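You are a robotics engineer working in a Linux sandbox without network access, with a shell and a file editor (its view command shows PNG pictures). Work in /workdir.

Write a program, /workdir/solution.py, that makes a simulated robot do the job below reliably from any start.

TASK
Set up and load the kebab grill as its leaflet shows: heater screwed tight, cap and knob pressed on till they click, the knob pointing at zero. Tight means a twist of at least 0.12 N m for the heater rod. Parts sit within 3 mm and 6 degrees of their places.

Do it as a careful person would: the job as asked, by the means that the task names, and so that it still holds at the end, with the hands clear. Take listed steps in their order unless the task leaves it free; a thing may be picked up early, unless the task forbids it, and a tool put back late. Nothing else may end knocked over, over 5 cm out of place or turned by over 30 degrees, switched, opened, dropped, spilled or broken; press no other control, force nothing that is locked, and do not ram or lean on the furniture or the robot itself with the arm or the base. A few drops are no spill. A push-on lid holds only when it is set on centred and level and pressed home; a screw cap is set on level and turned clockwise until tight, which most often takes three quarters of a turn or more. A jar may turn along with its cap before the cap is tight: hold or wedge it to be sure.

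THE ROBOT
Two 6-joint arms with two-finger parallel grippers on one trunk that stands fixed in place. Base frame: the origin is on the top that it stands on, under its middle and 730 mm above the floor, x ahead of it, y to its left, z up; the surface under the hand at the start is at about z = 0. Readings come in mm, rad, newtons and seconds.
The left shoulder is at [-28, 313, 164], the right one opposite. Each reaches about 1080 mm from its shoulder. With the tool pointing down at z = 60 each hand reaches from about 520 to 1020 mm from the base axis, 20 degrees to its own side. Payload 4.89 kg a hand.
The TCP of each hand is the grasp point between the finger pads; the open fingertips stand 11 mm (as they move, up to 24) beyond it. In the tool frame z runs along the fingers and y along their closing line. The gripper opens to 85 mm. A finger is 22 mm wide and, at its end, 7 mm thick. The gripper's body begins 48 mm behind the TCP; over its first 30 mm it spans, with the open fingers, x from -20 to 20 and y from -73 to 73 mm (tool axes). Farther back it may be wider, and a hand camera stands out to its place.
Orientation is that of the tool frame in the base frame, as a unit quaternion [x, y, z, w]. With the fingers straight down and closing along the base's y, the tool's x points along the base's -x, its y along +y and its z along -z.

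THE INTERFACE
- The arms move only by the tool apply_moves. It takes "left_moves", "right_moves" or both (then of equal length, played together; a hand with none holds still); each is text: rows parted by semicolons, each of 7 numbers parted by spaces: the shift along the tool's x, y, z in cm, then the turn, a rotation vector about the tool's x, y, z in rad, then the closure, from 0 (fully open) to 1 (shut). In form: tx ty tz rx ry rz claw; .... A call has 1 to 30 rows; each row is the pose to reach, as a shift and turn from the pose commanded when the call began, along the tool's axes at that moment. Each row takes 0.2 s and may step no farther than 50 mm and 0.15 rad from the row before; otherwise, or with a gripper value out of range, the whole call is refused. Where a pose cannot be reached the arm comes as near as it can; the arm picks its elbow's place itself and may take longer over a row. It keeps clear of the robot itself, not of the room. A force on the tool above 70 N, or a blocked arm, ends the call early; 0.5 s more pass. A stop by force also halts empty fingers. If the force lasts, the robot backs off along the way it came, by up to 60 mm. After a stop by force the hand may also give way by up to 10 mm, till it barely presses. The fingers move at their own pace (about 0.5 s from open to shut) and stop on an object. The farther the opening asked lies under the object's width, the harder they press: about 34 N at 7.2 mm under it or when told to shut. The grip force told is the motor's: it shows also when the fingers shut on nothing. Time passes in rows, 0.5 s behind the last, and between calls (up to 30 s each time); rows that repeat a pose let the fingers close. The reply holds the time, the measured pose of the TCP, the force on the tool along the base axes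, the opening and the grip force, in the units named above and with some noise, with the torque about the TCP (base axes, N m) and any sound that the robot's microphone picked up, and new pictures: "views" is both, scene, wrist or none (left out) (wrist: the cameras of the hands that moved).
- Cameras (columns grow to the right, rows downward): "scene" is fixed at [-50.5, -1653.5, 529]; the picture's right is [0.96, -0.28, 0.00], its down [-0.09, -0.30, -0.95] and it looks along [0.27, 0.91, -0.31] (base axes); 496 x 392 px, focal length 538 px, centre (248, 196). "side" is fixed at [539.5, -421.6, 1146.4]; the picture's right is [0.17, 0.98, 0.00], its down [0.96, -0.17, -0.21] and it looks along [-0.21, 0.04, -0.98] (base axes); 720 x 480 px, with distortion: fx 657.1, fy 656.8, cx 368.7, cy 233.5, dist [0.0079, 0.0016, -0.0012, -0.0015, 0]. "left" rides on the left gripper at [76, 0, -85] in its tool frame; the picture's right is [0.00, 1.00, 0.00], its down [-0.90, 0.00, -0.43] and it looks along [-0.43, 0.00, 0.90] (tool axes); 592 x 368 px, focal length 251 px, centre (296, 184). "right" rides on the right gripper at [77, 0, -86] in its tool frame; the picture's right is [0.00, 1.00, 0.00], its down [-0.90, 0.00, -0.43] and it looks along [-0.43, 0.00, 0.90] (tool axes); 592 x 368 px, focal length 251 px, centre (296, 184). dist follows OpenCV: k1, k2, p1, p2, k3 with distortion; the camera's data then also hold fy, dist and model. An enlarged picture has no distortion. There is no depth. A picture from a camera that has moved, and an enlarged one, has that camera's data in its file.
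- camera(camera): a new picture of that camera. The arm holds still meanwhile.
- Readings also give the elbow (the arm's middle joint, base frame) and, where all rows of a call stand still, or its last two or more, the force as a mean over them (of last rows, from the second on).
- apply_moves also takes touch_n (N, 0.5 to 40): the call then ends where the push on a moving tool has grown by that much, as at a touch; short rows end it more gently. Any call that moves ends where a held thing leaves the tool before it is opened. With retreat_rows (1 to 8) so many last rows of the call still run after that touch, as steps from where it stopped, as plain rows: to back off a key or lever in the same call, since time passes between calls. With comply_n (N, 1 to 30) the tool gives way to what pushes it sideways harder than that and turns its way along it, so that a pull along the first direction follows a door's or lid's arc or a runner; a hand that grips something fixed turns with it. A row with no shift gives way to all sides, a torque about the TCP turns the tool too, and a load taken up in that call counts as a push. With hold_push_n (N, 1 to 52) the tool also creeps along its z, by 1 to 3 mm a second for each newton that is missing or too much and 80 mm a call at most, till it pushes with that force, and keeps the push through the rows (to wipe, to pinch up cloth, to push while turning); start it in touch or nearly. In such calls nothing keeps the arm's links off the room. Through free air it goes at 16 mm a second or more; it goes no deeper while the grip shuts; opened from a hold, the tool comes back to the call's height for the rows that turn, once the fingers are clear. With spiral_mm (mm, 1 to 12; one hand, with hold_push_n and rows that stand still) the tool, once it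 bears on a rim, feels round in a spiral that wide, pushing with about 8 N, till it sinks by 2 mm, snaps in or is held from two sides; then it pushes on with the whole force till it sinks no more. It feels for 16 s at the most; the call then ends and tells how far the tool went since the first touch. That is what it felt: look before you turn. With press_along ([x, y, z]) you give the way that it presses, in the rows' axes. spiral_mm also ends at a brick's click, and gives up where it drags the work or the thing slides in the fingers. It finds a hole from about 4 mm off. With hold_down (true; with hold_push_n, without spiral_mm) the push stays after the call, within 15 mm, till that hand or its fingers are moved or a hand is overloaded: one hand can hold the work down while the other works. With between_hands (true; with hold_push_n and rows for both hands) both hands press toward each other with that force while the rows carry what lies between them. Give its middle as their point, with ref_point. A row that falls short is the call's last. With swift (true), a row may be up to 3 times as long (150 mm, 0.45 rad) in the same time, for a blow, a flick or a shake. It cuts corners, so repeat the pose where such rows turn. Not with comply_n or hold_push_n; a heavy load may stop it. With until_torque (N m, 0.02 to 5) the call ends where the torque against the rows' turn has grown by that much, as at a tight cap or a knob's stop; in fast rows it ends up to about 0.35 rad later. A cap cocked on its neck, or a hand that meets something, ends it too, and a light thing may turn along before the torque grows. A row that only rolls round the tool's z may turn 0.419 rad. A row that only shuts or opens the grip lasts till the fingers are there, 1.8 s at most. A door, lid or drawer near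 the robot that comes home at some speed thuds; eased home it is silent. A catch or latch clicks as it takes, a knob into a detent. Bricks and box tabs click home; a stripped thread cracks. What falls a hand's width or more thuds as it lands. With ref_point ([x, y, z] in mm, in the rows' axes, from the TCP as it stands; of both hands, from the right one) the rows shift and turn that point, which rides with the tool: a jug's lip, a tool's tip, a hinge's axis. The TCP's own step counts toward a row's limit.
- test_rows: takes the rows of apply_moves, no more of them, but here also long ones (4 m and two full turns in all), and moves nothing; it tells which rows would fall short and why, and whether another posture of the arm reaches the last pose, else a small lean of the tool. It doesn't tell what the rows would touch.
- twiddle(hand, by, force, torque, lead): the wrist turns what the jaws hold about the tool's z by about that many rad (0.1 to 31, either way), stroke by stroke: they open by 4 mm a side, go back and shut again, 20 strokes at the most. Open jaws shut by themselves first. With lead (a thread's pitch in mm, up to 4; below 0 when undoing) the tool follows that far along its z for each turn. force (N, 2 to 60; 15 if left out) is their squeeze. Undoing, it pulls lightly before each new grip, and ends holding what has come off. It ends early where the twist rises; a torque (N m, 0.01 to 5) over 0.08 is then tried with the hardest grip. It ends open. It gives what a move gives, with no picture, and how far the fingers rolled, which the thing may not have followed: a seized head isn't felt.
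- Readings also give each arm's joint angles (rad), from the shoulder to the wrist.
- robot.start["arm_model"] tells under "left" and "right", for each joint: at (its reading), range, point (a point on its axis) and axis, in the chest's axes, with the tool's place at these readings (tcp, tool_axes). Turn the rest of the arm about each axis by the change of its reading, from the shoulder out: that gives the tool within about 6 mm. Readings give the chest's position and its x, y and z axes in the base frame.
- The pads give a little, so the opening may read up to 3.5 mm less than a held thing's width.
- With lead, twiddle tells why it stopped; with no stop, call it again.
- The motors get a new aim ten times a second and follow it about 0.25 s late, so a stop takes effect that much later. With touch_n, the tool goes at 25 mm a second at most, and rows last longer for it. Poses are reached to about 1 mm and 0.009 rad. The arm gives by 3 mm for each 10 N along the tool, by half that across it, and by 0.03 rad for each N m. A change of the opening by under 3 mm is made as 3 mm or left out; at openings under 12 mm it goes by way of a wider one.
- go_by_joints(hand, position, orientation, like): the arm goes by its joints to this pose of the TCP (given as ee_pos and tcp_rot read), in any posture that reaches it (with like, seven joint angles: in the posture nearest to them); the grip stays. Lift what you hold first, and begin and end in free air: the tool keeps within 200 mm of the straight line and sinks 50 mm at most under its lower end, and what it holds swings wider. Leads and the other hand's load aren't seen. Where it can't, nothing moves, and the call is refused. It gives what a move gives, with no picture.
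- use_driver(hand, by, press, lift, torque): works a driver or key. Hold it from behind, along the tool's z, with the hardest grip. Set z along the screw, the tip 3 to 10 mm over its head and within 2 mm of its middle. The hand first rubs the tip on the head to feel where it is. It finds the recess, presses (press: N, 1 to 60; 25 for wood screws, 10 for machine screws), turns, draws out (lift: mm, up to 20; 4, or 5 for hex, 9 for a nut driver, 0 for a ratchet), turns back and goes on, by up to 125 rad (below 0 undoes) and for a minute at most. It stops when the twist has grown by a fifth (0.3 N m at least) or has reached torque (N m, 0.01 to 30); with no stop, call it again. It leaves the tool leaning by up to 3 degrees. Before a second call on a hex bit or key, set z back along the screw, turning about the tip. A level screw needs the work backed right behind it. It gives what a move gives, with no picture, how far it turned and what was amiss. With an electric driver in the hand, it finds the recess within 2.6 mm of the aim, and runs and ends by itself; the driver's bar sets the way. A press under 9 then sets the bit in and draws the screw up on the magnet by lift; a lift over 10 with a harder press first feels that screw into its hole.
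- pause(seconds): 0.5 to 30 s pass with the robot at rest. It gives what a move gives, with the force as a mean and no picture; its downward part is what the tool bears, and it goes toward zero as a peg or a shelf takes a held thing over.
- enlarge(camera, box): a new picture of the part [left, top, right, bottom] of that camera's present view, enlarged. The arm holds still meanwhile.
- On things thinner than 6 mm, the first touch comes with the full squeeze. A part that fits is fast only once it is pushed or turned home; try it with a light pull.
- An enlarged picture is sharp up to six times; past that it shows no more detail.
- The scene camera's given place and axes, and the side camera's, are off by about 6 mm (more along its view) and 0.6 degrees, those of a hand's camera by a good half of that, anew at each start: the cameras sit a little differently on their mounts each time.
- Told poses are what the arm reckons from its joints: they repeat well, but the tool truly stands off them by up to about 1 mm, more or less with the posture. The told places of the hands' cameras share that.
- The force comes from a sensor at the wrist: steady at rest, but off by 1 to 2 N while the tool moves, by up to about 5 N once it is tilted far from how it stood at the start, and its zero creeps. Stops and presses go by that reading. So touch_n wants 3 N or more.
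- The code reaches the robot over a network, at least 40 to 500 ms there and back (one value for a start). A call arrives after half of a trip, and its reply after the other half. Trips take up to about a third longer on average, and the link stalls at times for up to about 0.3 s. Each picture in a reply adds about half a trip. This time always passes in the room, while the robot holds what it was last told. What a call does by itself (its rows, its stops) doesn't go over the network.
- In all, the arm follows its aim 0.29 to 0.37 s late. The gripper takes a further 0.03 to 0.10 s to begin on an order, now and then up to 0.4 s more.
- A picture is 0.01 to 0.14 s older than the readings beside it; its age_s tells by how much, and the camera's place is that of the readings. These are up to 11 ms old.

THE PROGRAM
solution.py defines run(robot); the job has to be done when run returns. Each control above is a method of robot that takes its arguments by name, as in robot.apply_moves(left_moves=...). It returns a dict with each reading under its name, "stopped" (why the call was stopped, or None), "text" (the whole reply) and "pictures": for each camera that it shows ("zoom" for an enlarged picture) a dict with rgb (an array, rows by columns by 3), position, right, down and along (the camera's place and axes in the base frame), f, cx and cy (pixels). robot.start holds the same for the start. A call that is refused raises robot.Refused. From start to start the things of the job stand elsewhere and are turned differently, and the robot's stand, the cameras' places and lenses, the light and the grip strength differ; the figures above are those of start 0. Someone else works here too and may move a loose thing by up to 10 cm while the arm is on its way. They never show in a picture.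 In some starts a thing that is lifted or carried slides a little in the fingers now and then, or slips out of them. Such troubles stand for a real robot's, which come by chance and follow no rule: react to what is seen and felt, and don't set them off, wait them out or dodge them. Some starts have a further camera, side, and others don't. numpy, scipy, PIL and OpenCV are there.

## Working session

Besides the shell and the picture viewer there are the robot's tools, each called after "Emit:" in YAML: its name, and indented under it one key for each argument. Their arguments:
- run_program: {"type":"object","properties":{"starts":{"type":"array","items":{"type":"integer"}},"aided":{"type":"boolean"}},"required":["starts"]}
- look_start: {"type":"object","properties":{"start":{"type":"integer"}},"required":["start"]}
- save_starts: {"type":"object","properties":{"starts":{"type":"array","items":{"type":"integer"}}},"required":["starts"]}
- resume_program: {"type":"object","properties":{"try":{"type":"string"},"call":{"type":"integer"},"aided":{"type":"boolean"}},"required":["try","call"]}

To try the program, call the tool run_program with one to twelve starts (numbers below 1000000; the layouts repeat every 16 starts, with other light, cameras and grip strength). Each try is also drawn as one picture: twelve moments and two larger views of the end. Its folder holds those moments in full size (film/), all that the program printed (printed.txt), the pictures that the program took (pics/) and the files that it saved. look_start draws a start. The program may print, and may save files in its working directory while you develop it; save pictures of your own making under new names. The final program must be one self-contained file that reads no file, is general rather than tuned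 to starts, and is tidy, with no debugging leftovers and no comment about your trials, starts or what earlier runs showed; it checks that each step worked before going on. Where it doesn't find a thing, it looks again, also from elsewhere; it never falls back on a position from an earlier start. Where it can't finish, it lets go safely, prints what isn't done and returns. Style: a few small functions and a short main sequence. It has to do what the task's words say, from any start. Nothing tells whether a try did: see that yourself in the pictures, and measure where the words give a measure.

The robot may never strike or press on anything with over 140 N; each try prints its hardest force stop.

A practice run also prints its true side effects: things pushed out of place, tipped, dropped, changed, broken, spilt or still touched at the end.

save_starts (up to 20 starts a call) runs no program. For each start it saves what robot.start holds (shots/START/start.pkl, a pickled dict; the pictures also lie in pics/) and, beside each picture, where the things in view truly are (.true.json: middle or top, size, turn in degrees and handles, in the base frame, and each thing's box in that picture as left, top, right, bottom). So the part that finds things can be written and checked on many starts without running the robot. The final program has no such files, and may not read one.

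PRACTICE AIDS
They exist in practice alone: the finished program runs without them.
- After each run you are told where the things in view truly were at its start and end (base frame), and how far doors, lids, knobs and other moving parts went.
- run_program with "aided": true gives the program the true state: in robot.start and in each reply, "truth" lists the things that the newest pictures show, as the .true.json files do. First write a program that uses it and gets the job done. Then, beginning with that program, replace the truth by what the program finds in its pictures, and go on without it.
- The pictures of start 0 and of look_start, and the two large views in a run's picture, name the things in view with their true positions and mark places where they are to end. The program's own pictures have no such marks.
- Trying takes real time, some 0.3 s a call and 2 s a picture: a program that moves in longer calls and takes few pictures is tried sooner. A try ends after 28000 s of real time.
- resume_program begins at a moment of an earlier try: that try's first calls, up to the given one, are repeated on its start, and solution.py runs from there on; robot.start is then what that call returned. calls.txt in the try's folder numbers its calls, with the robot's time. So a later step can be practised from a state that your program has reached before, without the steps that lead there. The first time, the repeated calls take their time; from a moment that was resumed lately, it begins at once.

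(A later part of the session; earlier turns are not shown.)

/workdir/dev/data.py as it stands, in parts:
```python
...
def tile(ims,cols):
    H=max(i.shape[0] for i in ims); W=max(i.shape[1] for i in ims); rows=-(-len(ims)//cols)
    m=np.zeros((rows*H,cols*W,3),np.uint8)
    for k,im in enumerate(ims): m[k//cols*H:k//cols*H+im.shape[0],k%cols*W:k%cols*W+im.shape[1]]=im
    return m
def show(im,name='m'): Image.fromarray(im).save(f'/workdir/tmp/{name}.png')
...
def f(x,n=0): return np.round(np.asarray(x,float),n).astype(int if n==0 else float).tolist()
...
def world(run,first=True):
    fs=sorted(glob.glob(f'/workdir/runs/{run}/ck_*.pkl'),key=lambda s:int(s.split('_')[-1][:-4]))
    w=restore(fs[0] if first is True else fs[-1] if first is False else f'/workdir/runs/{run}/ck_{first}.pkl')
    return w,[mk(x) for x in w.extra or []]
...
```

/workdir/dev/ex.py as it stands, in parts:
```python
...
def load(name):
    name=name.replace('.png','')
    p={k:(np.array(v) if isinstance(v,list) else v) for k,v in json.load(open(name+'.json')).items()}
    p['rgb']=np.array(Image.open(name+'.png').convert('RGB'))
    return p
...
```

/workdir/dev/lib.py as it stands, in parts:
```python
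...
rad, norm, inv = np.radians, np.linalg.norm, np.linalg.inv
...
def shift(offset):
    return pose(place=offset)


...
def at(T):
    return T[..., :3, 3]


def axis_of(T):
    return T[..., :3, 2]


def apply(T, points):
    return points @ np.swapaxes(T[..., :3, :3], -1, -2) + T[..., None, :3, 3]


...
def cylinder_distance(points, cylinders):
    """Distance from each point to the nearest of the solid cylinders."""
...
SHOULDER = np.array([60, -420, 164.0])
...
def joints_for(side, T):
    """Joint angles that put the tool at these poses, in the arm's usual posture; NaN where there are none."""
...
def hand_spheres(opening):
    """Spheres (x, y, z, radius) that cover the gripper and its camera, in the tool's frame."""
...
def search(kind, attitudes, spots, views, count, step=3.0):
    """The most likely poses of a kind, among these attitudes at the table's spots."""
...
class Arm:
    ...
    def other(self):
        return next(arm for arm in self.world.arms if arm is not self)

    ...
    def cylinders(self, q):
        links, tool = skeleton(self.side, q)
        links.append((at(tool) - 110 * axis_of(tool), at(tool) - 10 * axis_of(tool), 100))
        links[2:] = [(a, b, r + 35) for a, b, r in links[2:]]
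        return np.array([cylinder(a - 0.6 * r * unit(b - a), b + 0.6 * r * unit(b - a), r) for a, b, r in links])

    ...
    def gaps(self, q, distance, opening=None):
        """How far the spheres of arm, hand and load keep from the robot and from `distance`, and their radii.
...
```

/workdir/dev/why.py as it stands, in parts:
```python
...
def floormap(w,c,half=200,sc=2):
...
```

```bash
cd /workdir; cat > dev/keep.py <<'E'
from why import *
import collections
out=pickle.load(open('/workdir/runs/039_start26/out.pkl','rb'))
B=[];OK=[]
for side,shaft,Ts,oq,text in out:
    m=re.search(r'\(row (\d+): ([^;]*); short by ([\d.]+) mm and ([\d.]+) rad',text)
    if not m:
        if 'every row' in text: OK.append((side,shaft,Ts[-1],oq))
        continue
    k=int(m[1])
    if k>=8 and float(m[4])<0.02 and float(m[3])<(95 if k==8 else 12): B.append((side,shaft,shift(float(m[3])*Z)@Ts[k-1],oq,m[2],k,float(m[3])))
E
cat > dev/_a.py <<'E'
from keep import *
print(len(B),len(OK),collections.Counter((b[0],b[4]) for b in B))
h=hand_spheres(36)
rows=[]
for side,shaft,T,oq,why_,k,s in B:
    if k==8: continue
    c=apply(T,h[:,:3]); base=SHOULDER
    d=norm((c-base)[:,:2],axis=1)-h[:,3]; d[c[:,2]>230]=1e3
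    i=d.argmin(); rows.append((side,why_[-9:],i,round(d[i]),f(c[i,2]),f(axis_of(T),2),s))
for r in sorted(rows,key=lambda r:(r[0],r[1],r[2],r[4])): print(*r)
E
cd dev; python3 _a.py
```

```text
210 239 Counter({('left', 'the arm would meet the other arm'): 93, ('right', "the arm would meet the robot's body"): 81, ('left', "the arm would meet the robot's body"): 36})
left ot's body 8 104 72 [-0.66, -0.66, -0.34] 3.0
left ot's body 8 104 73 [-0.54, -0.54, -0.64] 6.0
left ot's body 8 104 73 [-0.61, -0.61, -0.5] 4.0
left ot's body 15 104 76 [-0.45, -0.45, -0.77] 3.0
left ot's body 15 100 84 [-0.43, -0.75, -0.5] 6.0
left ot's body 15 100 85 [-0.47, -0.81, -0.34] 7.0
left ot's body 21 89 105 [-0.24, -0.91, -0.34] 6.0
left ot's body 21 98 109 [-0.38, -0.66, -0.64] 3.0
left ot's body 21 94 113 [-0.32, -0.56, -0.77] 8.0
left ot's body 23 87 118 [-0.22, -0.84, -0.5] 6.0
left ot's body 23 83 123 [-0.2, -0.74, -0.64] 7.0
left ot's body 23 78 131 [-0.17, -0.62, -0.77] 7.0
left ot's body 23 88 132 [-0.25, -0.43, -0.87] 8.0
left ot's body 23 81 139 [-0.17, -0.3, -0.94] 6.0
left ot's body 26 104 72 [-0.66, -0.66, -0.34] 3.0
left ot's body 26 104 73 [-0.54, -0.54, -0.64] 6.0
left ot's body 26 104 73 [-0.61, -0.61, -0.5] 4.0
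left ot's body 38 104 76 [-0.45, -0.45, -0.77] 3.0
left ot's body 38 100 84 [-0.43, -0.75, -0.5] 6.0
left ot's body 38 100 85 [-0.47, -0.81, -0.34] 7.0
left ot's body 45 89 105 [-0.24, -0.91, -0.34] 6.0
left ot's body 45 98 109 [-0.38, -0.66, -0.64] 3.0
left ot's body 45 94 113 [-0.32, -0.56, -0.77] 8.0
left ot's body 45 101 114 [-0.35, -0.35, -0.87] 6.0
left ot's body 45 95 119 [-0.24, -0.24, -0.94] 5.0
left ot's body 48 73 102 [0.24, -0.91, -0.34] 4.0
left ot's body 49 87 118 [-0.22, -0.84, -0.5] 6.0
left ot's body 49 83 123 [-0.2, -0.74, -0.64] 7.0
left ot's body 49 78 131 [-0.17, -0.62, -0.77] 7.0
left ot's body 49 88 132 [-0.25, -0.43, -0.87] 8.0
left ot's body 49 81 139 [-0.17, -0.3, -0.94] 6.0
left ot's body 49 85 143 [-0.12, -0.12, -0.98] 4.0
left ot's body 55 82 207 [-0.12, -0.12, -0.98] 4.0
left ot's body 55 88 213 [-0.24, -0.24, -0.94] 5.0
left ot's body 55 99 214 [-0.35, -0.35, -0.87] 6.0
left other arm 22 71 184 [-0.09, -0.15, -0.98] 3.0
left other arm 22 66 193 [-0.09, -0.33, -0.94] 4.0
left other arm 22 59 204 [-0.04, -0.17, -0.98] 8.0
left other arm 22 61 205 [-0.0, -0.64, -0.77] 4.0
left other arm 22 60 205 [0.45, -0.45, -0.77] 4.0
left other arm 22 56 212 [-0.0, -0.5, -0.87] 8.0
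left other arm 22 53 214 [-0.0, -0.17, -0.98] 3.0
left other arm 22 53 215 [-0.0, -0.34, -0.94] 6.0
left other arm 23 73 151 [-0.13, -0.48, -0.87] 7.0
left other arm 23 65 182 [-0.0, -0.77, -0.64] 6.0
left other arm 48 71 155 [0.22, -0.84, -0.5] 7.0
left other arm 48 72 165 [0.13, -0.48, -0.87] 6.0
left other arm 48 70 165 [0.2, -0.74, -0.64] 5.0
left other arm 48 70 170 [0.17, -0.62, -0.77] 4.0
left other arm 48 71 184 [-0.09, -0.15, -0.98] 8.0
left other arm 48 67 192 [0.25, -0.43, -0.87] 8.0
left other arm 48 66 193 [-0.09, -0.33, -0.94] 4.0
left other arm 48 59 203 [-0.04, -0.17, -0.98] 7.0
left other arm 48 61 205 [-0.0, -0.64, -0.77] 4.0
left other arm 48 59 205 [0.32, -0.56, -0.77] 4.0
left other arm 48 60 206 [0.45, -0.45, -0.77] 5.0
left other arm 48 61 207 [0.09, -0.15, -0.98] 6.0
left other arm 48 56 212 [-0.0, -0.5, -0.87] 8.0
left other arm 48 53 215 [-0.0, -0.17, -0.98] 4.0
left other arm 48 53 215 [-0.0, -0.34, -0.94] 6.0
left other arm 48 53 220 [0.04, -0.17, -0.98] 4.0
left other arm 48 46 229 [0.09, -0.33, -0.94] 5.0
left other arm 48 48 230 [0.17, -0.3, -0.94] 6.0
left other arm 49 73 149 [-0.13, -0.48, -0.87] 5.0
left other arm 49 68 171 [-0.0, -0.94, -0.34] 5.0
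left other arm 49 67 176 [-0.0, -0.87, -0.5] 4.0
left other arm 49 65 182 [-0.0, -0.77, -0.64] 6.0
left other arm 49 66 214 [0.24, -0.24, -0.94] 6.0
left other arm 52 64 222 [0.35, -0.35, -0.87] 5.0
left other arm 52 64 222 [0.35, -0.35, -0.87] 5.0
left other arm 53 55 221 [0.24, -0.24, -0.94] 7.0
left other arm 54 60 206 [0.3, -0.17, -0.94] 7.0
left other arm 54 60 220 [0.12, -0.12, -0.98] 4.0
left other arm 54 49 227 [0.43, -0.25, -0.87] 8.0
left other arm 55 49 230 [0.12, -0.12, -0.98] 5.0
right ot's body 8 104 75 [-0.54, -0.54, -0.64] 3.0
right ot's body 8 104 75 [-0.61, -0.61, -0.5] 6.0
right ot's body 8 104 75 [-0.66, -0.66, -0.34] 6.0
right ot's body 8 111 141 [-0.33, -0.09, -0.94] 5.0
right ot's body 15 104 79 [-0.45, -0.45, -0.77] 6.0
right ot's body 15 100 86 [-0.43, -0.75, -0.5] 8.0
right ot's body 15 100 87 [-0.47, -0.81, -0.34] 4.0
right ot's body 21 89 108 [-0.24, -0.91, -0.34] 4.0
right ot's body 21 98 112 [-0.38, -0.66, -0.64] 6.0
right ot's body 21 94 114 [-0.32, -0.56, -0.77] 4.0
right ot's body 21 105 178 [-0.3, -0.17, -0.94] 4.0
right ot's body 22 134 139 [-0.12, -0.12, -0.98] 3.0
right ot's body 22 129 144 [-0.17, -0.3, -0.94] 5.0
right ot's body 22 137 147 [0.0, 0.17, -0.98] 6.0
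right ot's body 22 126 178 [0.04, 0.17, -0.98] 7.0
right ot's body 23 87 120 [-0.22, -0.84, -0.5] 3.0
right ot's body 23 83 128 [-0.2, -0.74, -0.64] 7.0
right ot's body 26 104 75 [-0.54, -0.54, -0.64] 3.0
right ot's body 26 104 75 [-0.61, -0.61, -0.5] 6.0
right ot's body 26 104 75 [-0.66, -0.66, -0.34] 6.0
right ot's body 26 111 141 [-0.33, -0.09, -0.94] 5.0
right ot's body 38 104 79 [-0.45, -0.45, -0.77] 6.0
right ot's body 38 100 86 [-0.43, -0.75, -0.5] 8.0
right ot's body 38 100 87 [-0.47, -0.81, -0.34] 4.0
right ot's body 45 89 108 [-0.24, -0.91, -0.34] 4.0
right ot's body 45 98 112 [-0.38, -0.66, -0.64] 6.0
right ot's body 45 94 114 [-0.32, -0.56, -0.77] 4.0
right ot's body 45 101 117 [-0.35, -0.35, -0.87] 4.0
right ot's body 45 105 179 [-0.3, -0.17, -0.94] 5.0
right ot's body 48 134 139 [-0.12, -0.12, -0.98] 3.0
right ot's body 48 129 144 [-0.17, -0.3, -0.94] 5.0
right ot's body 48 126 194 [0.04, 0.17, -0.98] 8.0
right ot's body 48 137 197 [0.0, 0.17, -0.98] 6.0
right ot's body 49 87 120 [-0.22, -0.84, -0.5] 3.0
right ot's body 49 83 128 [-0.2, -0.74, -0.64] 7.0
right ot's body 49 147 149 [0.0, 0.34, -0.94] 6.0
right ot's body 49 151 168 [-0.04, 0.17, -0.98] 4.0
right ot's body 55 117 186 [-0.12, 0.12, -0.98] 3.0
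right ot's body 55 99 217 [-0.35, -0.35, -0.87] 4.0
right ot's body 55 127 220 [-0.09, 0.15, -0.98] 7.0
```

```bash
cd /workdir; cat > dev/_a.py <<'E'
from keep import *
from scipy.optimize import least_squares
seen=set()
for side,shaft,T,oq,why_,k,s in sorted(B,key=lambda b:(b[4],b[0],round(b[2][2,2],1),b[2][0,2])):
    if side!='left' or 'body' not in why_: continue
    P=apply(T,np.outer([20,0,-40,-80,-120],Z))
    print(side,k,s,shaft[0],f(axis_of(T),2),f(T[:3,0],1),[(round(norm((p-SHOULDER)[:2])),round(p[2])) for p in P])
E
cd dev; python3 _a.py
```

```text
left 23 4.0 186 [-0.12, -0.12, -0.98] [0.7, 0.7, -0.2] [(129, 75), (131, 94), (135, 134), (139, 173), (144, 212)]
left 23 4.0 186 [-0.12, -0.12, -0.98] [-0.7, -0.7, 0.2] [(129, 75), (131, 94), (135, 134), (139, 173), (144, 212)]
left 25 6.0 186 [-0.35, -0.35, -0.87] [0.6, 0.6, -0.5] [(128, 70), (134, 87), (148, 122), (162, 156), (178, 191)]
left 25 6.0 186 [-0.35, -0.35, -0.87] [-0.6, -0.6, 0.5] [(128, 70), (134, 87), (148, 122), (162, 156), (178, 191)]
left 25 8.0 186 [-0.25, -0.43, -0.87] [0.4, 0.7, -0.5] [(128, 72), (132, 89), (141, 124), (153, 158), (166, 193)]
left 25 8.0 186 [-0.25, -0.43, -0.87] [-0.4, -0.8, 0.5] [(128, 72), (132, 89), (141, 124), (153, 158), (166, 193)]
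left 24 5.0 186 [-0.24, -0.24, -0.94] [0.7, 0.7, -0.3] [(129, 72), (133, 91), (141, 129), (151, 166), (161, 204)]
left 24 5.0 186 [-0.24, -0.24, -0.94] [-0.7, -0.7, 0.3] [(129, 72), (133, 91), (141, 129), (151, 166), (161, 204)]
left 24 6.0 186 [-0.17, -0.3, -0.94] [0.5, 0.8, -0.3] [(128, 73), (131, 92), (137, 130), (144, 167), (152, 205)]
left 24 6.0 186 [-0.17, -0.3, -0.94] [-0.5, -0.8, 0.3] [(128, 73), (131, 92), (137, 130), (144, 167), (152, 205)]
left 8 10.0 215 [0.48, -0.13, -0.87] [0.8, -0.2, 0.5] [(156, 159), (146, 176), (126, 211), (107, 245), (87, 280)]
left 25 3.0 186 [-0.45, -0.45, -0.77] [0.5, 0.5, -0.6] [(128, 68), (136, 83), (153, 114), (173, 145), (194, 175)]
left 25 3.0 186 [-0.45, -0.45, -0.77] [-0.5, -0.5, 0.6] [(128, 68), (136, 83), (153, 114), (173, 145), (194, 175)]
left 25 8.0 186 [-0.32, -0.56, -0.77] [0.4, 0.7, -0.6] [(128, 73), (133, 88), (146, 119), (161, 150), (180, 180)]
left 25 8.0 186 [-0.32, -0.56, -0.77] [-0.4, -0.7, 0.6] [(128, 73), (133, 88), (146, 119), (161, 150), (180, 180)]
left 24 7.0 186 [-0.17, -0.62, -0.77] [0.2, 0.7, -0.6] [(128, 77), (130, 92), (137, 123), (148, 154), (162, 184)]
left 24 7.0 186 [-0.17, -0.62, -0.77] [-0.2, -0.7, 0.6] [(128, 77), (130, 92), (137, 123), (148, 154), (162, 184)]
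left 26 6.0 186 [-0.54, -0.54, -0.64] [0.5, 0.5, -0.8] [(128, 67), (137, 80), (158, 106), (182, 131), (208, 157)]
left 26 6.0 186 [-0.54, -0.54, -0.64] [-0.5, -0.5, 0.8] [(128, 67), (137, 80), (158, 106), (182, 131), (208, 157)]
left 24 3.0 186 [-0.38, -0.66, -0.64] [0.3, 0.6, -0.8] [(128, 74), (134, 87), (149, 113), (169, 138), (192, 164)]
left 24 3.0 186 [-0.38, -0.66, -0.64] [-0.3, -0.6, 0.8] [(128, 74), (134, 87), (149, 113), (169, 138), (192, 164)]
left 24 7.0 186 [-0.2, -0.74, -0.64] [0.2, 0.6, -0.8] [(128, 78), (130, 91), (139, 117), (154, 142), (173, 168)]
left 24 7.0 186 [-0.2, -0.74, -0.64] [-0.2, -0.6, 0.8] [(128, 78), (130, 91), (139, 117), (154, 142), (173, 168)]
left 26 4.0 186 [-0.61, -0.61, -0.5] [0.4, 0.4, -0.9] [(127, 66), (137, 76), (162, 96), (189, 116), (219, 136)]
left 26 4.0 186 [-0.61, -0.61, -0.5] [-0.4, -0.4, 0.9] [(127, 66), (137, 76), (162, 96), (189, 116), (219, 136)]
left 24 6.0 186 [-0.43, -0.75, -0.5] [0.3, 0.4, -0.9] [(127, 78), (134, 88), (152, 108), (175, 128), (202, 148)]
left 24 6.0 186 [-0.43, -0.75, -0.5] [-0.3, -0.4, 0.9] [(127, 78), (134, 88), (152, 108), (175, 128), (202, 148)]
left 23 6.0 186 [-0.22, -0.84, -0.5] [0.1, 0.5, -0.9] [(128, 83), (130, 93), (141, 113), (159, 133), (182, 153)]
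left 23 6.0 186 [-0.22, -0.84, -0.5] [-0.1, -0.5, 0.9] [(128, 83), (130, 93), (141, 113), (159, 133), (182, 153)]
left 26 3.0 186 [-0.66, -0.66, -0.34] [0.2, 0.2, -0.9] [(126, 65), (137, 72), (164, 85), (194, 99), (227, 113)]
left 26 3.0 186 [-0.66, -0.66, -0.34] [-0.2, -0.2, 0.9] [(126, 65), (137, 72), (164, 85), (194, 99), (227, 113)]
left 24 7.0 186 [-0.47, -0.81, -0.34] [0.2, 0.3, -0.9] [(127, 79), (134, 86), (154, 99), (180, 113), (209, 127)]
left 24 7.0 186 [-0.47, -0.81, -0.34] [-0.2, -0.3, 0.9] [(127, 79), (134, 86), (154, 99), (180, 113), (209, 127)]
left 23 6.0 186 [-0.24, -0.91, -0.34] [0.1, 0.3, -0.9] [(128, 83), (130, 90), (142, 103), (163, 117), (188, 131)]
left 23 6.0 186 [-0.24, -0.91, -0.34] [-0.1, -0.3, 0.9] [(128, 83), (130, 90), (142, 103), (163, 117), (188, 131)]
left 25 4.0 215 [0.24, -0.91, -0.34] [-0.1, 0.3, -0.9] [(158, 71), (151, 78), (144, 91), (146, 105), (158, 119)]
```

```bash
cd /workdir; cat > dev/_a.py <<'E'
from keep import *
for side in ('left','right'):
  for sx in (186,215,237):
    tab={}
    for sd,shaft,Ts,oq,text in out:
        if sd!=side or shaft[0]!=sx: continue
        a=axis_of(Ts[-1]); tilt=round(np.degrees(np.arccos(-a[2]))/10)*10
        az=round(np.degrees(np.arctan2(*( -a[1::-1] if tilt else Ts[-1][1::-1,0])))/15)%24
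        cam='u' if Ts[-1][2,0]>0.01 else 'd'
        m=re.search(r'\(row (\d+): ([^;]*); short',text)
        tab[tilt,cam,az]='ok' if 'every row' in text else ('b' if 'body' in m[2] else 'a' if 'other' in m[2] else '?')+str(min(9,(29-int(m[1]))//1)) if m else 'R'
    if tab:
        print(side,sx,'(azimuth from which the hand comes)'); print('     ',*[f'{15*k:3d}' for k in range(24)])
        for tilt in range(0,80,10):
            for cam in 'ud':
                if any((tilt,cam,k) in tab for k in range(24)): print(f'{tilt:3d} {cam}',*[f"{tab.get((tilt,cam,k),'.'):>3s}" for k in range(24)])
E
cd dev; python3 _a.py
```

```text
left 186 (azimuth from which the hand comes)
        0  15  30  45  60  75  90 105 120 135 150 165 180 195 210 225 240 255 270 285 300 315 330 345
 10 u   .   .   .  b6  a9  a9  a9   .   .  a9  b9   .   .   .   .   .   .   .   .   .   .   .   .   .
 10 d   .   .   .  b6  a9  a9  a9  a9  a9  a9  b9   .   .   .   .   .   .   .   .   .   .   .   .   .
 20 u   .   .  ok  b5  b5  a9  a9   .   .  a9  a9  b9   .   .   .   .   .   .   .   .   .   .   .   .
 20 d   .   .  ok  b5  b5  a9  a9  a9  a9  a9  a9  b9   .   .   .   .   .   .   .   .   .   .   .   .
 30 u   .   .  ok  b4  b4  a8  a9   .   .  a9  a9  a9  b9   .   .   .   .   .   .   .   .   .   .   .
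 30 d   .   .  ok  b4  b4  a8  a9  a9  a9  a9  a9  a9  b9   .   .   .   .   .   .   .   .   .   .   .
 40 u   .   .  ok  b4  b4  b5  a9   .   .  a9  a9  a9  b9   .   .   .   .   .   .   .   .   .   .   .
 40 d   .   .  ok  b4  b4  b5  a9  a9  a9  a9  a9  a9  b9   .   .   .   .   .   .   .   .   .   .   .
 50 u   .   .  ok  b3  b5  b5  a9   .   .  a9  a9  a9  b9   .   .   .   .   .   .   .   .   .   .   .
 50 d   .   .  ok  b3  b5  b5  a9  a9  a9  a9  a9  a9  b9   .   .   .   .   .   .   .   .   .   .   .
 60 u   .   .  ok  b3  b5  b6   .   .   .  a9  a9  a9  b9   .   .   .   .   .   .   .   .   .   .   .
 60 d   .   .  ok  b3  b5  b6  a9  a9  a9  a9  a9  a9  b9   .   .   .   .   .   .   .   .   .   .   .
 70 u   .   .  ok  b3  b5  b6   .   .   .  a9  a9  a9  b9   .   .   .   .   .   .   .   .   .   .   .
 70 d   .   .  ok  b3  b5  b6  a9  a9  a9  a9  a9  a9  b9   .   .   .   .   .   .   .   .   .   .   .
left 215 (azimuth from which the hand comes)
        0  15  30  45  60  75  90 105 120 135 150 165 180 195 210 225 240 255 270 285 300 315 330 345
 10 u   .   .   .  ok  ok  ok  ok   .   .  ok  b9   .   .   .   .   .   .   .   .   .   .   .   .   .
 10 d   .   .   .  ok  ok  ok  ok  ok  ok  ok  b9   .   .   .   .   .   .   .   .   .   .   .   .   .
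 20 u   .   .  ok  ok  ok  ok  ok   .   .  ok  a9  b9   .   .   .   .   .   .   .   .   .   .   .   .
 20 d   .   .  ok  ok  ok  ok  ok  ok  ok  ok  a9  b9   .   .   .   .   .   .   .   .   .   .   .   .
 30 u   .   .  ok  ok  ok  ok  ok   .   .  a9  a9  b9  b9   .   .   .   .   .   .   .   .   .   .   .
 30 d   .   .  ok  ok  ok  ok  ok  a7  a9  a9  a9  a9  b9   .   .   .   .   .   .   .   .   .   .   .
 40 u   .   .  ok  ok  ok  ok  ok   .   .  a9  a9  a9  b9   .   .   .   .   .   .   .   .   .   .   .
 40 d   .   .  ok  ok  ok  ok  ok  a9  a9  a9  a9  a9  b9   .   .   .   .   .   .   .   .   .   .   .
 50 u   .   .  ok  ok  ok  ok  ok   .   .  a9  a9  a9  b9   .   .   .   .   .   .   .   .   .   .   .
 50 d   .   .  ok  ok  ok  ok  ok  a9  a9  a9  a9  a9  b9   .   .   .   .   .   .   .   .   .   .   .
 60 u   .   .  ok  ok  ok  ok   .   .   .  a9  a9  a9  b9   .   .   .   .   .   .   .   .   .   .   .
 60 d   .   .  ok  ok  ok  ok  ok  a9  a9  a9  a9  a9  b9   .   .   .   .   .   .   .   .   .   .   .
 70 u   .   .  ok  ok  ok  ok   .   .   .   .  a9  b9  b9   .   .   .   .   .   .   .   .   .   .   .
 70 d   .   .  ok  ok  ok  ok  ok  b4  a9  a9  a9  a9  b9   .   .   .   .   .   .   .   .   .   .   .
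right 186 (azimuth from which the hand comes)
        0  15  30  45  60  75  90 105 120 135 150 165 180 195 210 225 240 255 270 285 300 315 330 345
 10 u  b9   .   .   .   .   .   .   .   .   .   .   .   .   .   .   .   .   .  b9  b9  b9  b9  b9  b9
 10 d  b9   .   .   .   .   .   .   .   .   .   .   .   .   .   .   .   .   .   .   .  b9  b9  b9  b9
 20 u  b9  b9  b9   .   .   .   .   .   .   .   .   .   .   .   .   .   .  b9  b9  b9  b9  b9  b9  b9
 20 d  b9  b9  b9   .   .   .   .   .   .   .   .   .   .   .   .   .   .   .   .   .   .  b9  b9  b9
 30 u  ok  ok  ok  b5   .   .   .   .   .   .   .   .   .   .   .   .  b9  b9  b9  b9  b9  b9  b9  ok
 30 d  ok  ok  ok  b5   .   .   .   .   .   .   .   .   .   .   .   .   .   .   .   .   .   .  b9  ok
 40 u  ok  ok  ok  b4  b5   .   .   .   .   .   .   .   .   .   .  b9  b9  b9  b9  b9  b9  b9  ok  ok
 40 d  ok  ok  ok  b4  b5   .   .   .   .   .   .   .   .   .   .  b9   .   .   .   .   .   .  ok  ok
 50 u  ok  ok  ok  b4  b5  b6   .   .   .   .   .   .   .   .   .   .  b9  b9  b9  b9  b9  b9  ok  ok
 50 d  ok  ok  ok  b4  b5  b6   .   .   .   .   .   .   .   .   .   .   .   .   .   .   .   .   .  ok
 60 u  ok  ok  ok  b3  b5  b7   .   .   .   .   .   .   .   .   .   .  b9  b9  b9  b9  b9  b9  ok  ok
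 60 d   .  ok  ok  b3  b5  b7   .   .   .   .   .   .   .   .   .   .   .   .   .   .   .   .   .   .
 70 u  ok  ok  ok  b3  b6  b7  b9   .   .   .   .   .   .   .   .   .  b9  b9  b9  b9  b9  b9  ok  ok
 70 d   .   .  ok  b3  b6  b7  b9   .   .   .   .   .   .   .   .   .   .   .   .   .   .   .   .   .
right 237 (azimuth from which the hand comes)
        0  15  30  45  60  75  90 105 120 135 150 165 180 195 210 225 240 255 270 285 300 315 330 345
 10 u  ok  ok  ok  b1   .   .   .   .   .   .   .   .   .   .  b9  b9  b9  b9  b9  b9  b8  b2  ok  ok
 10 d  ok  ok  ok  b1   .   .   .   .   .   .   .   .   .   .  b9  b9  b9  b8  b2   .   .  ?9  ok  ok
 20 u  ok  ok  ok  ok  b2   .   .   .   .   .   .   .   .   .  b9  b9  b9  b9  b7  ok  ok  ok  ok  ok
 20 d  ok  ok  ok  ok  b2   .   .   .   .   .   .   .   .   .  b9  b9  b9  b9   .   .   .   .  ok  ok
 30 u  ok  ok  ok  ok  ok   .   .   .   .   .   .   .   .   .  b9  b9  b9  b9  ok  ok  ok  ok  ok  ok
 30 d  ok  ok  ok  ok  ok   .   .   .   .   .   .   .   .   .  b9  b9  b9  b9   .   .   .   .  ok  ok
 40 u  ok  ok  ok  ok  ok   .   .   .   .   .   .   .   .   .  b9  b9  b9  b9  ok  ok  ok  ok  ok  ok
 40 d  ok  ok  ok  ok  ok   .   .   .   .   .   .   .   .   .   .  b9  b9   .   .   .   .   .  ok  ok
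 50 u  ok  ok  ok  ok  ok   .   .   .   .   .   .   .   .   .   .  b9  b9  b9  ok  ok  ok  ok  ok  ok
 50 d  ok  ok  ok  ok  ok   .   .   .   .   .   .   .   .   .   .   .   .   .   .   .   .   .   .  ok
 60 u  ok  ok  ok  ok  ok  ok   .   .   .   .   .   .   .   .   .  b9  b9  b9  ok  ok  ok  ok  ok  ok
 60 d  ok  ok  ok  ok  ok  ok   .   .   .   .   .   .   .   .   .   .   .   .   .   .   .   .   .   .
 70 u  ok  ok  ok  ok  ok  ok   .   .   .   .   .   .   .   .   .  b9  b9  b9  ok  ok  ok  ok  ok  ok
 70 d   .  ok  ok  ok  ok  ok   .   .   .   .   .   .   .   .   .   .   .   .   .   .   .   .   .   .
```

```bash
cd /workdir; cat > dev/_a.py <<'E'
from keep import *
w,_=world('037_start26',88)
res=[]
for side,shaft,Ts,oq,text in out:
    arm=getattr(w,side); m=re.search(r'\(row (\d+): ([^;]*); short',text)
    if m and int(m[1])<8: continue
    q=joints_for(side,Ts[7:]); cyl=arm.other.cylinders(oq)
    g=arm.gaps(q,lambda p:cylinder_distance(p,cyl),36)[0]
    res.append((g.min(),'every row' in text,side,shaft[0],f(axis_of(Ts[-1]),2),g.min(0).argmin(),m and m[0]))
c=np.array([r[0] for r in res]); ok=np.array([r[1] for r in res])
for lo,hi in zip([-99,-30,-20,-15,-10,-5,0,5,10],[-30,-20,-15,-10,-5,0,5,10,99]):
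    k=(c>=lo)&(c<hi); print(lo,hi,'ok',ok[k].sum(),'blocked',(~ok[k]).sum())
for r in sorted(res,key=lambda r:-r[0]):
    if not r[1] and r[0]>-6: print(r)
ims=[]
for run in ['037_start19','037_start23','036_start24','037_start26','027_start9']:
    try:
        w,_=world(run,False); ims.append(floormap(w,at(w.grill.T),240,1)); print(run,at(w.grill.T))
    except Exception as e: print(run,e)
show(tile(ims,3))
E
cd dev; python3 _a.py
```

```text
-99 -30 ok 0 blocked 79
-30 -20 ok 1 blocked 34
-20 -15 ok 1 blocked 35
-15 -10 ok 5 blocked 18
-10 -5 ok 8 blocked 21
-5 0 ok 13 blocked 10
0 5 ok 29 blocked 16
5 10 ok 38 blocked 0
10 99 ok 144 blocked 0
(np.float64(2.4974503167777726), False, 'right', 186, [-0.54, -0.54, -0.64], np.int64(60), "(row 25: the arm would meet the robot's body; short")
(np.float64(2.4974503167775026), False, 'right', 186, [-0.54, -0.54, -0.64], np.int64(42), "(row 25: the arm would meet the robot's body; short")
(np.float64(2.4974503058904673), False, 'left', 186, [-0.54, -0.54, -0.64], np.int64(42), "(row 26: the arm would meet the robot's body; short")
(np.float64(2.4974503058900552), False, 'left', 186, [-0.54, -0.54, -0.64], np.int64(60), "(row 26: the arm would meet the robot's body; short")
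(np.float64(2.4478418320546353), False, 'left', 186, [-0.61, -0.61, -0.5], np.int64(60), "(row 26: the arm would meet the robot's body; short")
(np.float64(2.4478418320546353), False, 'left', 186, [-0.61, -0.61, -0.5], np.int64(42), "(row 26: the arm would meet the robot's body; short")
(np.float64(2.44784180283591), False, 'right', 186, [-0.61, -0.61, -0.5], np.int64(42), "(row 26: the arm would meet the robot's body; short")
(np.float64(2.44784180283564), False, 'right', 186, [-0.61, -0.61, -0.5], np.int64(60), "(row 26: the arm would meet the robot's body; short")
(np.float64(2.3713808425942062), False, 'right', 186, [-0.45, -0.45, -0.77], np.int64(72), "(row 25: the arm would meet the robot's body; short")
(np.float64(2.3713808425940783), False, 'right', 186, [-0.45, -0.45, -0.77], np.int64(49), "(row 25: the arm would meet the robot's body; short")
(np.float64(2.3713807987550837), False, 'left', 186, [-0.45, -0.45, -0.77], np.int64(49), "(row 25: the arm would meet the robot's body; short")
(np.float64(2.3713807987548137), False, 'left', 186, [-0.45, -0.45, -0.77], np.int64(72), "(row 25: the arm would meet the robot's body; short")
(np.float64(2.2955867302300845), False, 'left', 186, [-0.66, -0.66, -0.34], np.int64(42), "(row 26: the arm would meet the robot's body; short")
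(np.float64(2.2955867302296724), False, 'left', 186, [-0.66, -0.66, -0.34], np.int64(60), "(row 26: the arm would meet the robot's body; short")
(np.float64(2.295586642439787), False, 'right', 186, [-0.66, -0.66, -0.34], np.int64(42), "(row 26: the arm would meet the robot's body; short")
(np.float64(2.295586642439659), False, 'right', 186, [-0.66, -0.66, -0.34], np.int64(60), "(row 26: the arm would meet the robot's body; short")
(np.float64(-2.129324606736148), False, 'right', 186, [-0.43, -0.75, -0.5], np.int64(55), "(row 24: the arm would meet the robot's body; short")
(np.float64(-2.1293246067365033), False, 'right', 186, [-0.43, -0.75, -0.5], np.int64(79), "(row 24: the arm would meet the robot's body; short")
(np.float64(-2.1293246664327796), False, 'left', 186, [-0.43, -0.75, -0.5], np.int64(79), "(row 24: the arm would meet the robot's body; short")
(np.float64(-2.129324666433135), False, 'left', 186, [-0.43, -0.75, -0.5], np.int64(55), "(row 24: the arm would meet the robot's body; short")
(np.float64(-2.1339317133457882), False, 'left', 186, [-0.35, -0.35, -0.87], np.int64(55), "(row 25: the arm would meet the robot's body; short")
(np.float64(-2.1339317133459446), False, 'left', 186, [-0.35, -0.35, -0.87], np.int64(79), "(row 25: the arm would meet the robot's body; short")
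(np.float64(-2.1516055463488613), False, 'right', 186, [-0.47, -0.81, -0.34], np.int64(49), "(row 23: the arm would meet the robot's body; short")
(np.float64(-2.151605546348989), False, 'right', 186, [-0.47, -0.81, -0.34], np.int64(72), "(row 23: the arm would meet the robot's body; short")
(np.float64(-2.151605548155061), False, 'left', 186, [-0.47, -0.81, -0.34], np.int64(72), "(row 24: the arm would meet the robot's body; short")
(np.float64(-2.151605548155331), False, 'left', 186, [-0.47, -0.81, -0.34], np.int64(49), "(row 24: the arm would meet the robot's body; short")
(np.float64(-5.133858158572551), False, 'right', 186, [-0.38, -0.66, -0.64], np.int64(79), "(row 24: the arm would meet the robot's body; short")
(np.float64(-5.133858158572551), False, 'right', 186, [-0.38, -0.66, -0.64], np.int64(55), "(row 24: the arm would meet the robot's body; short")
(np.float64(-5.133858234127587), False, 'left', 186, [-0.38, -0.66, -0.64], np.int64(55), "(row 24: the arm would meet the robot's body; short")
(np.float64(-5.133858234127729), False, 'left', 186, [-0.38, -0.66, -0.64], np.int64(79), "(row 24: the arm would meet the robot's body; short")
(np.float64(-5.8751233173044), False, 'right', 186, [-0.43, 0.25, -0.87], np.int64(60), "(row 8: the arm would meet the robot's body; short")
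037_start19 [ 374.3  -497.12    0.  ]
037_start23 [ 379.22 -498.79    0.  ]
036_start24 [ 325.25 -443.78    0.  ]
037_start26 [ 328.21 -444.51    0.  ]
027_start9 [ 378.28 -492.3     0.  ]
```

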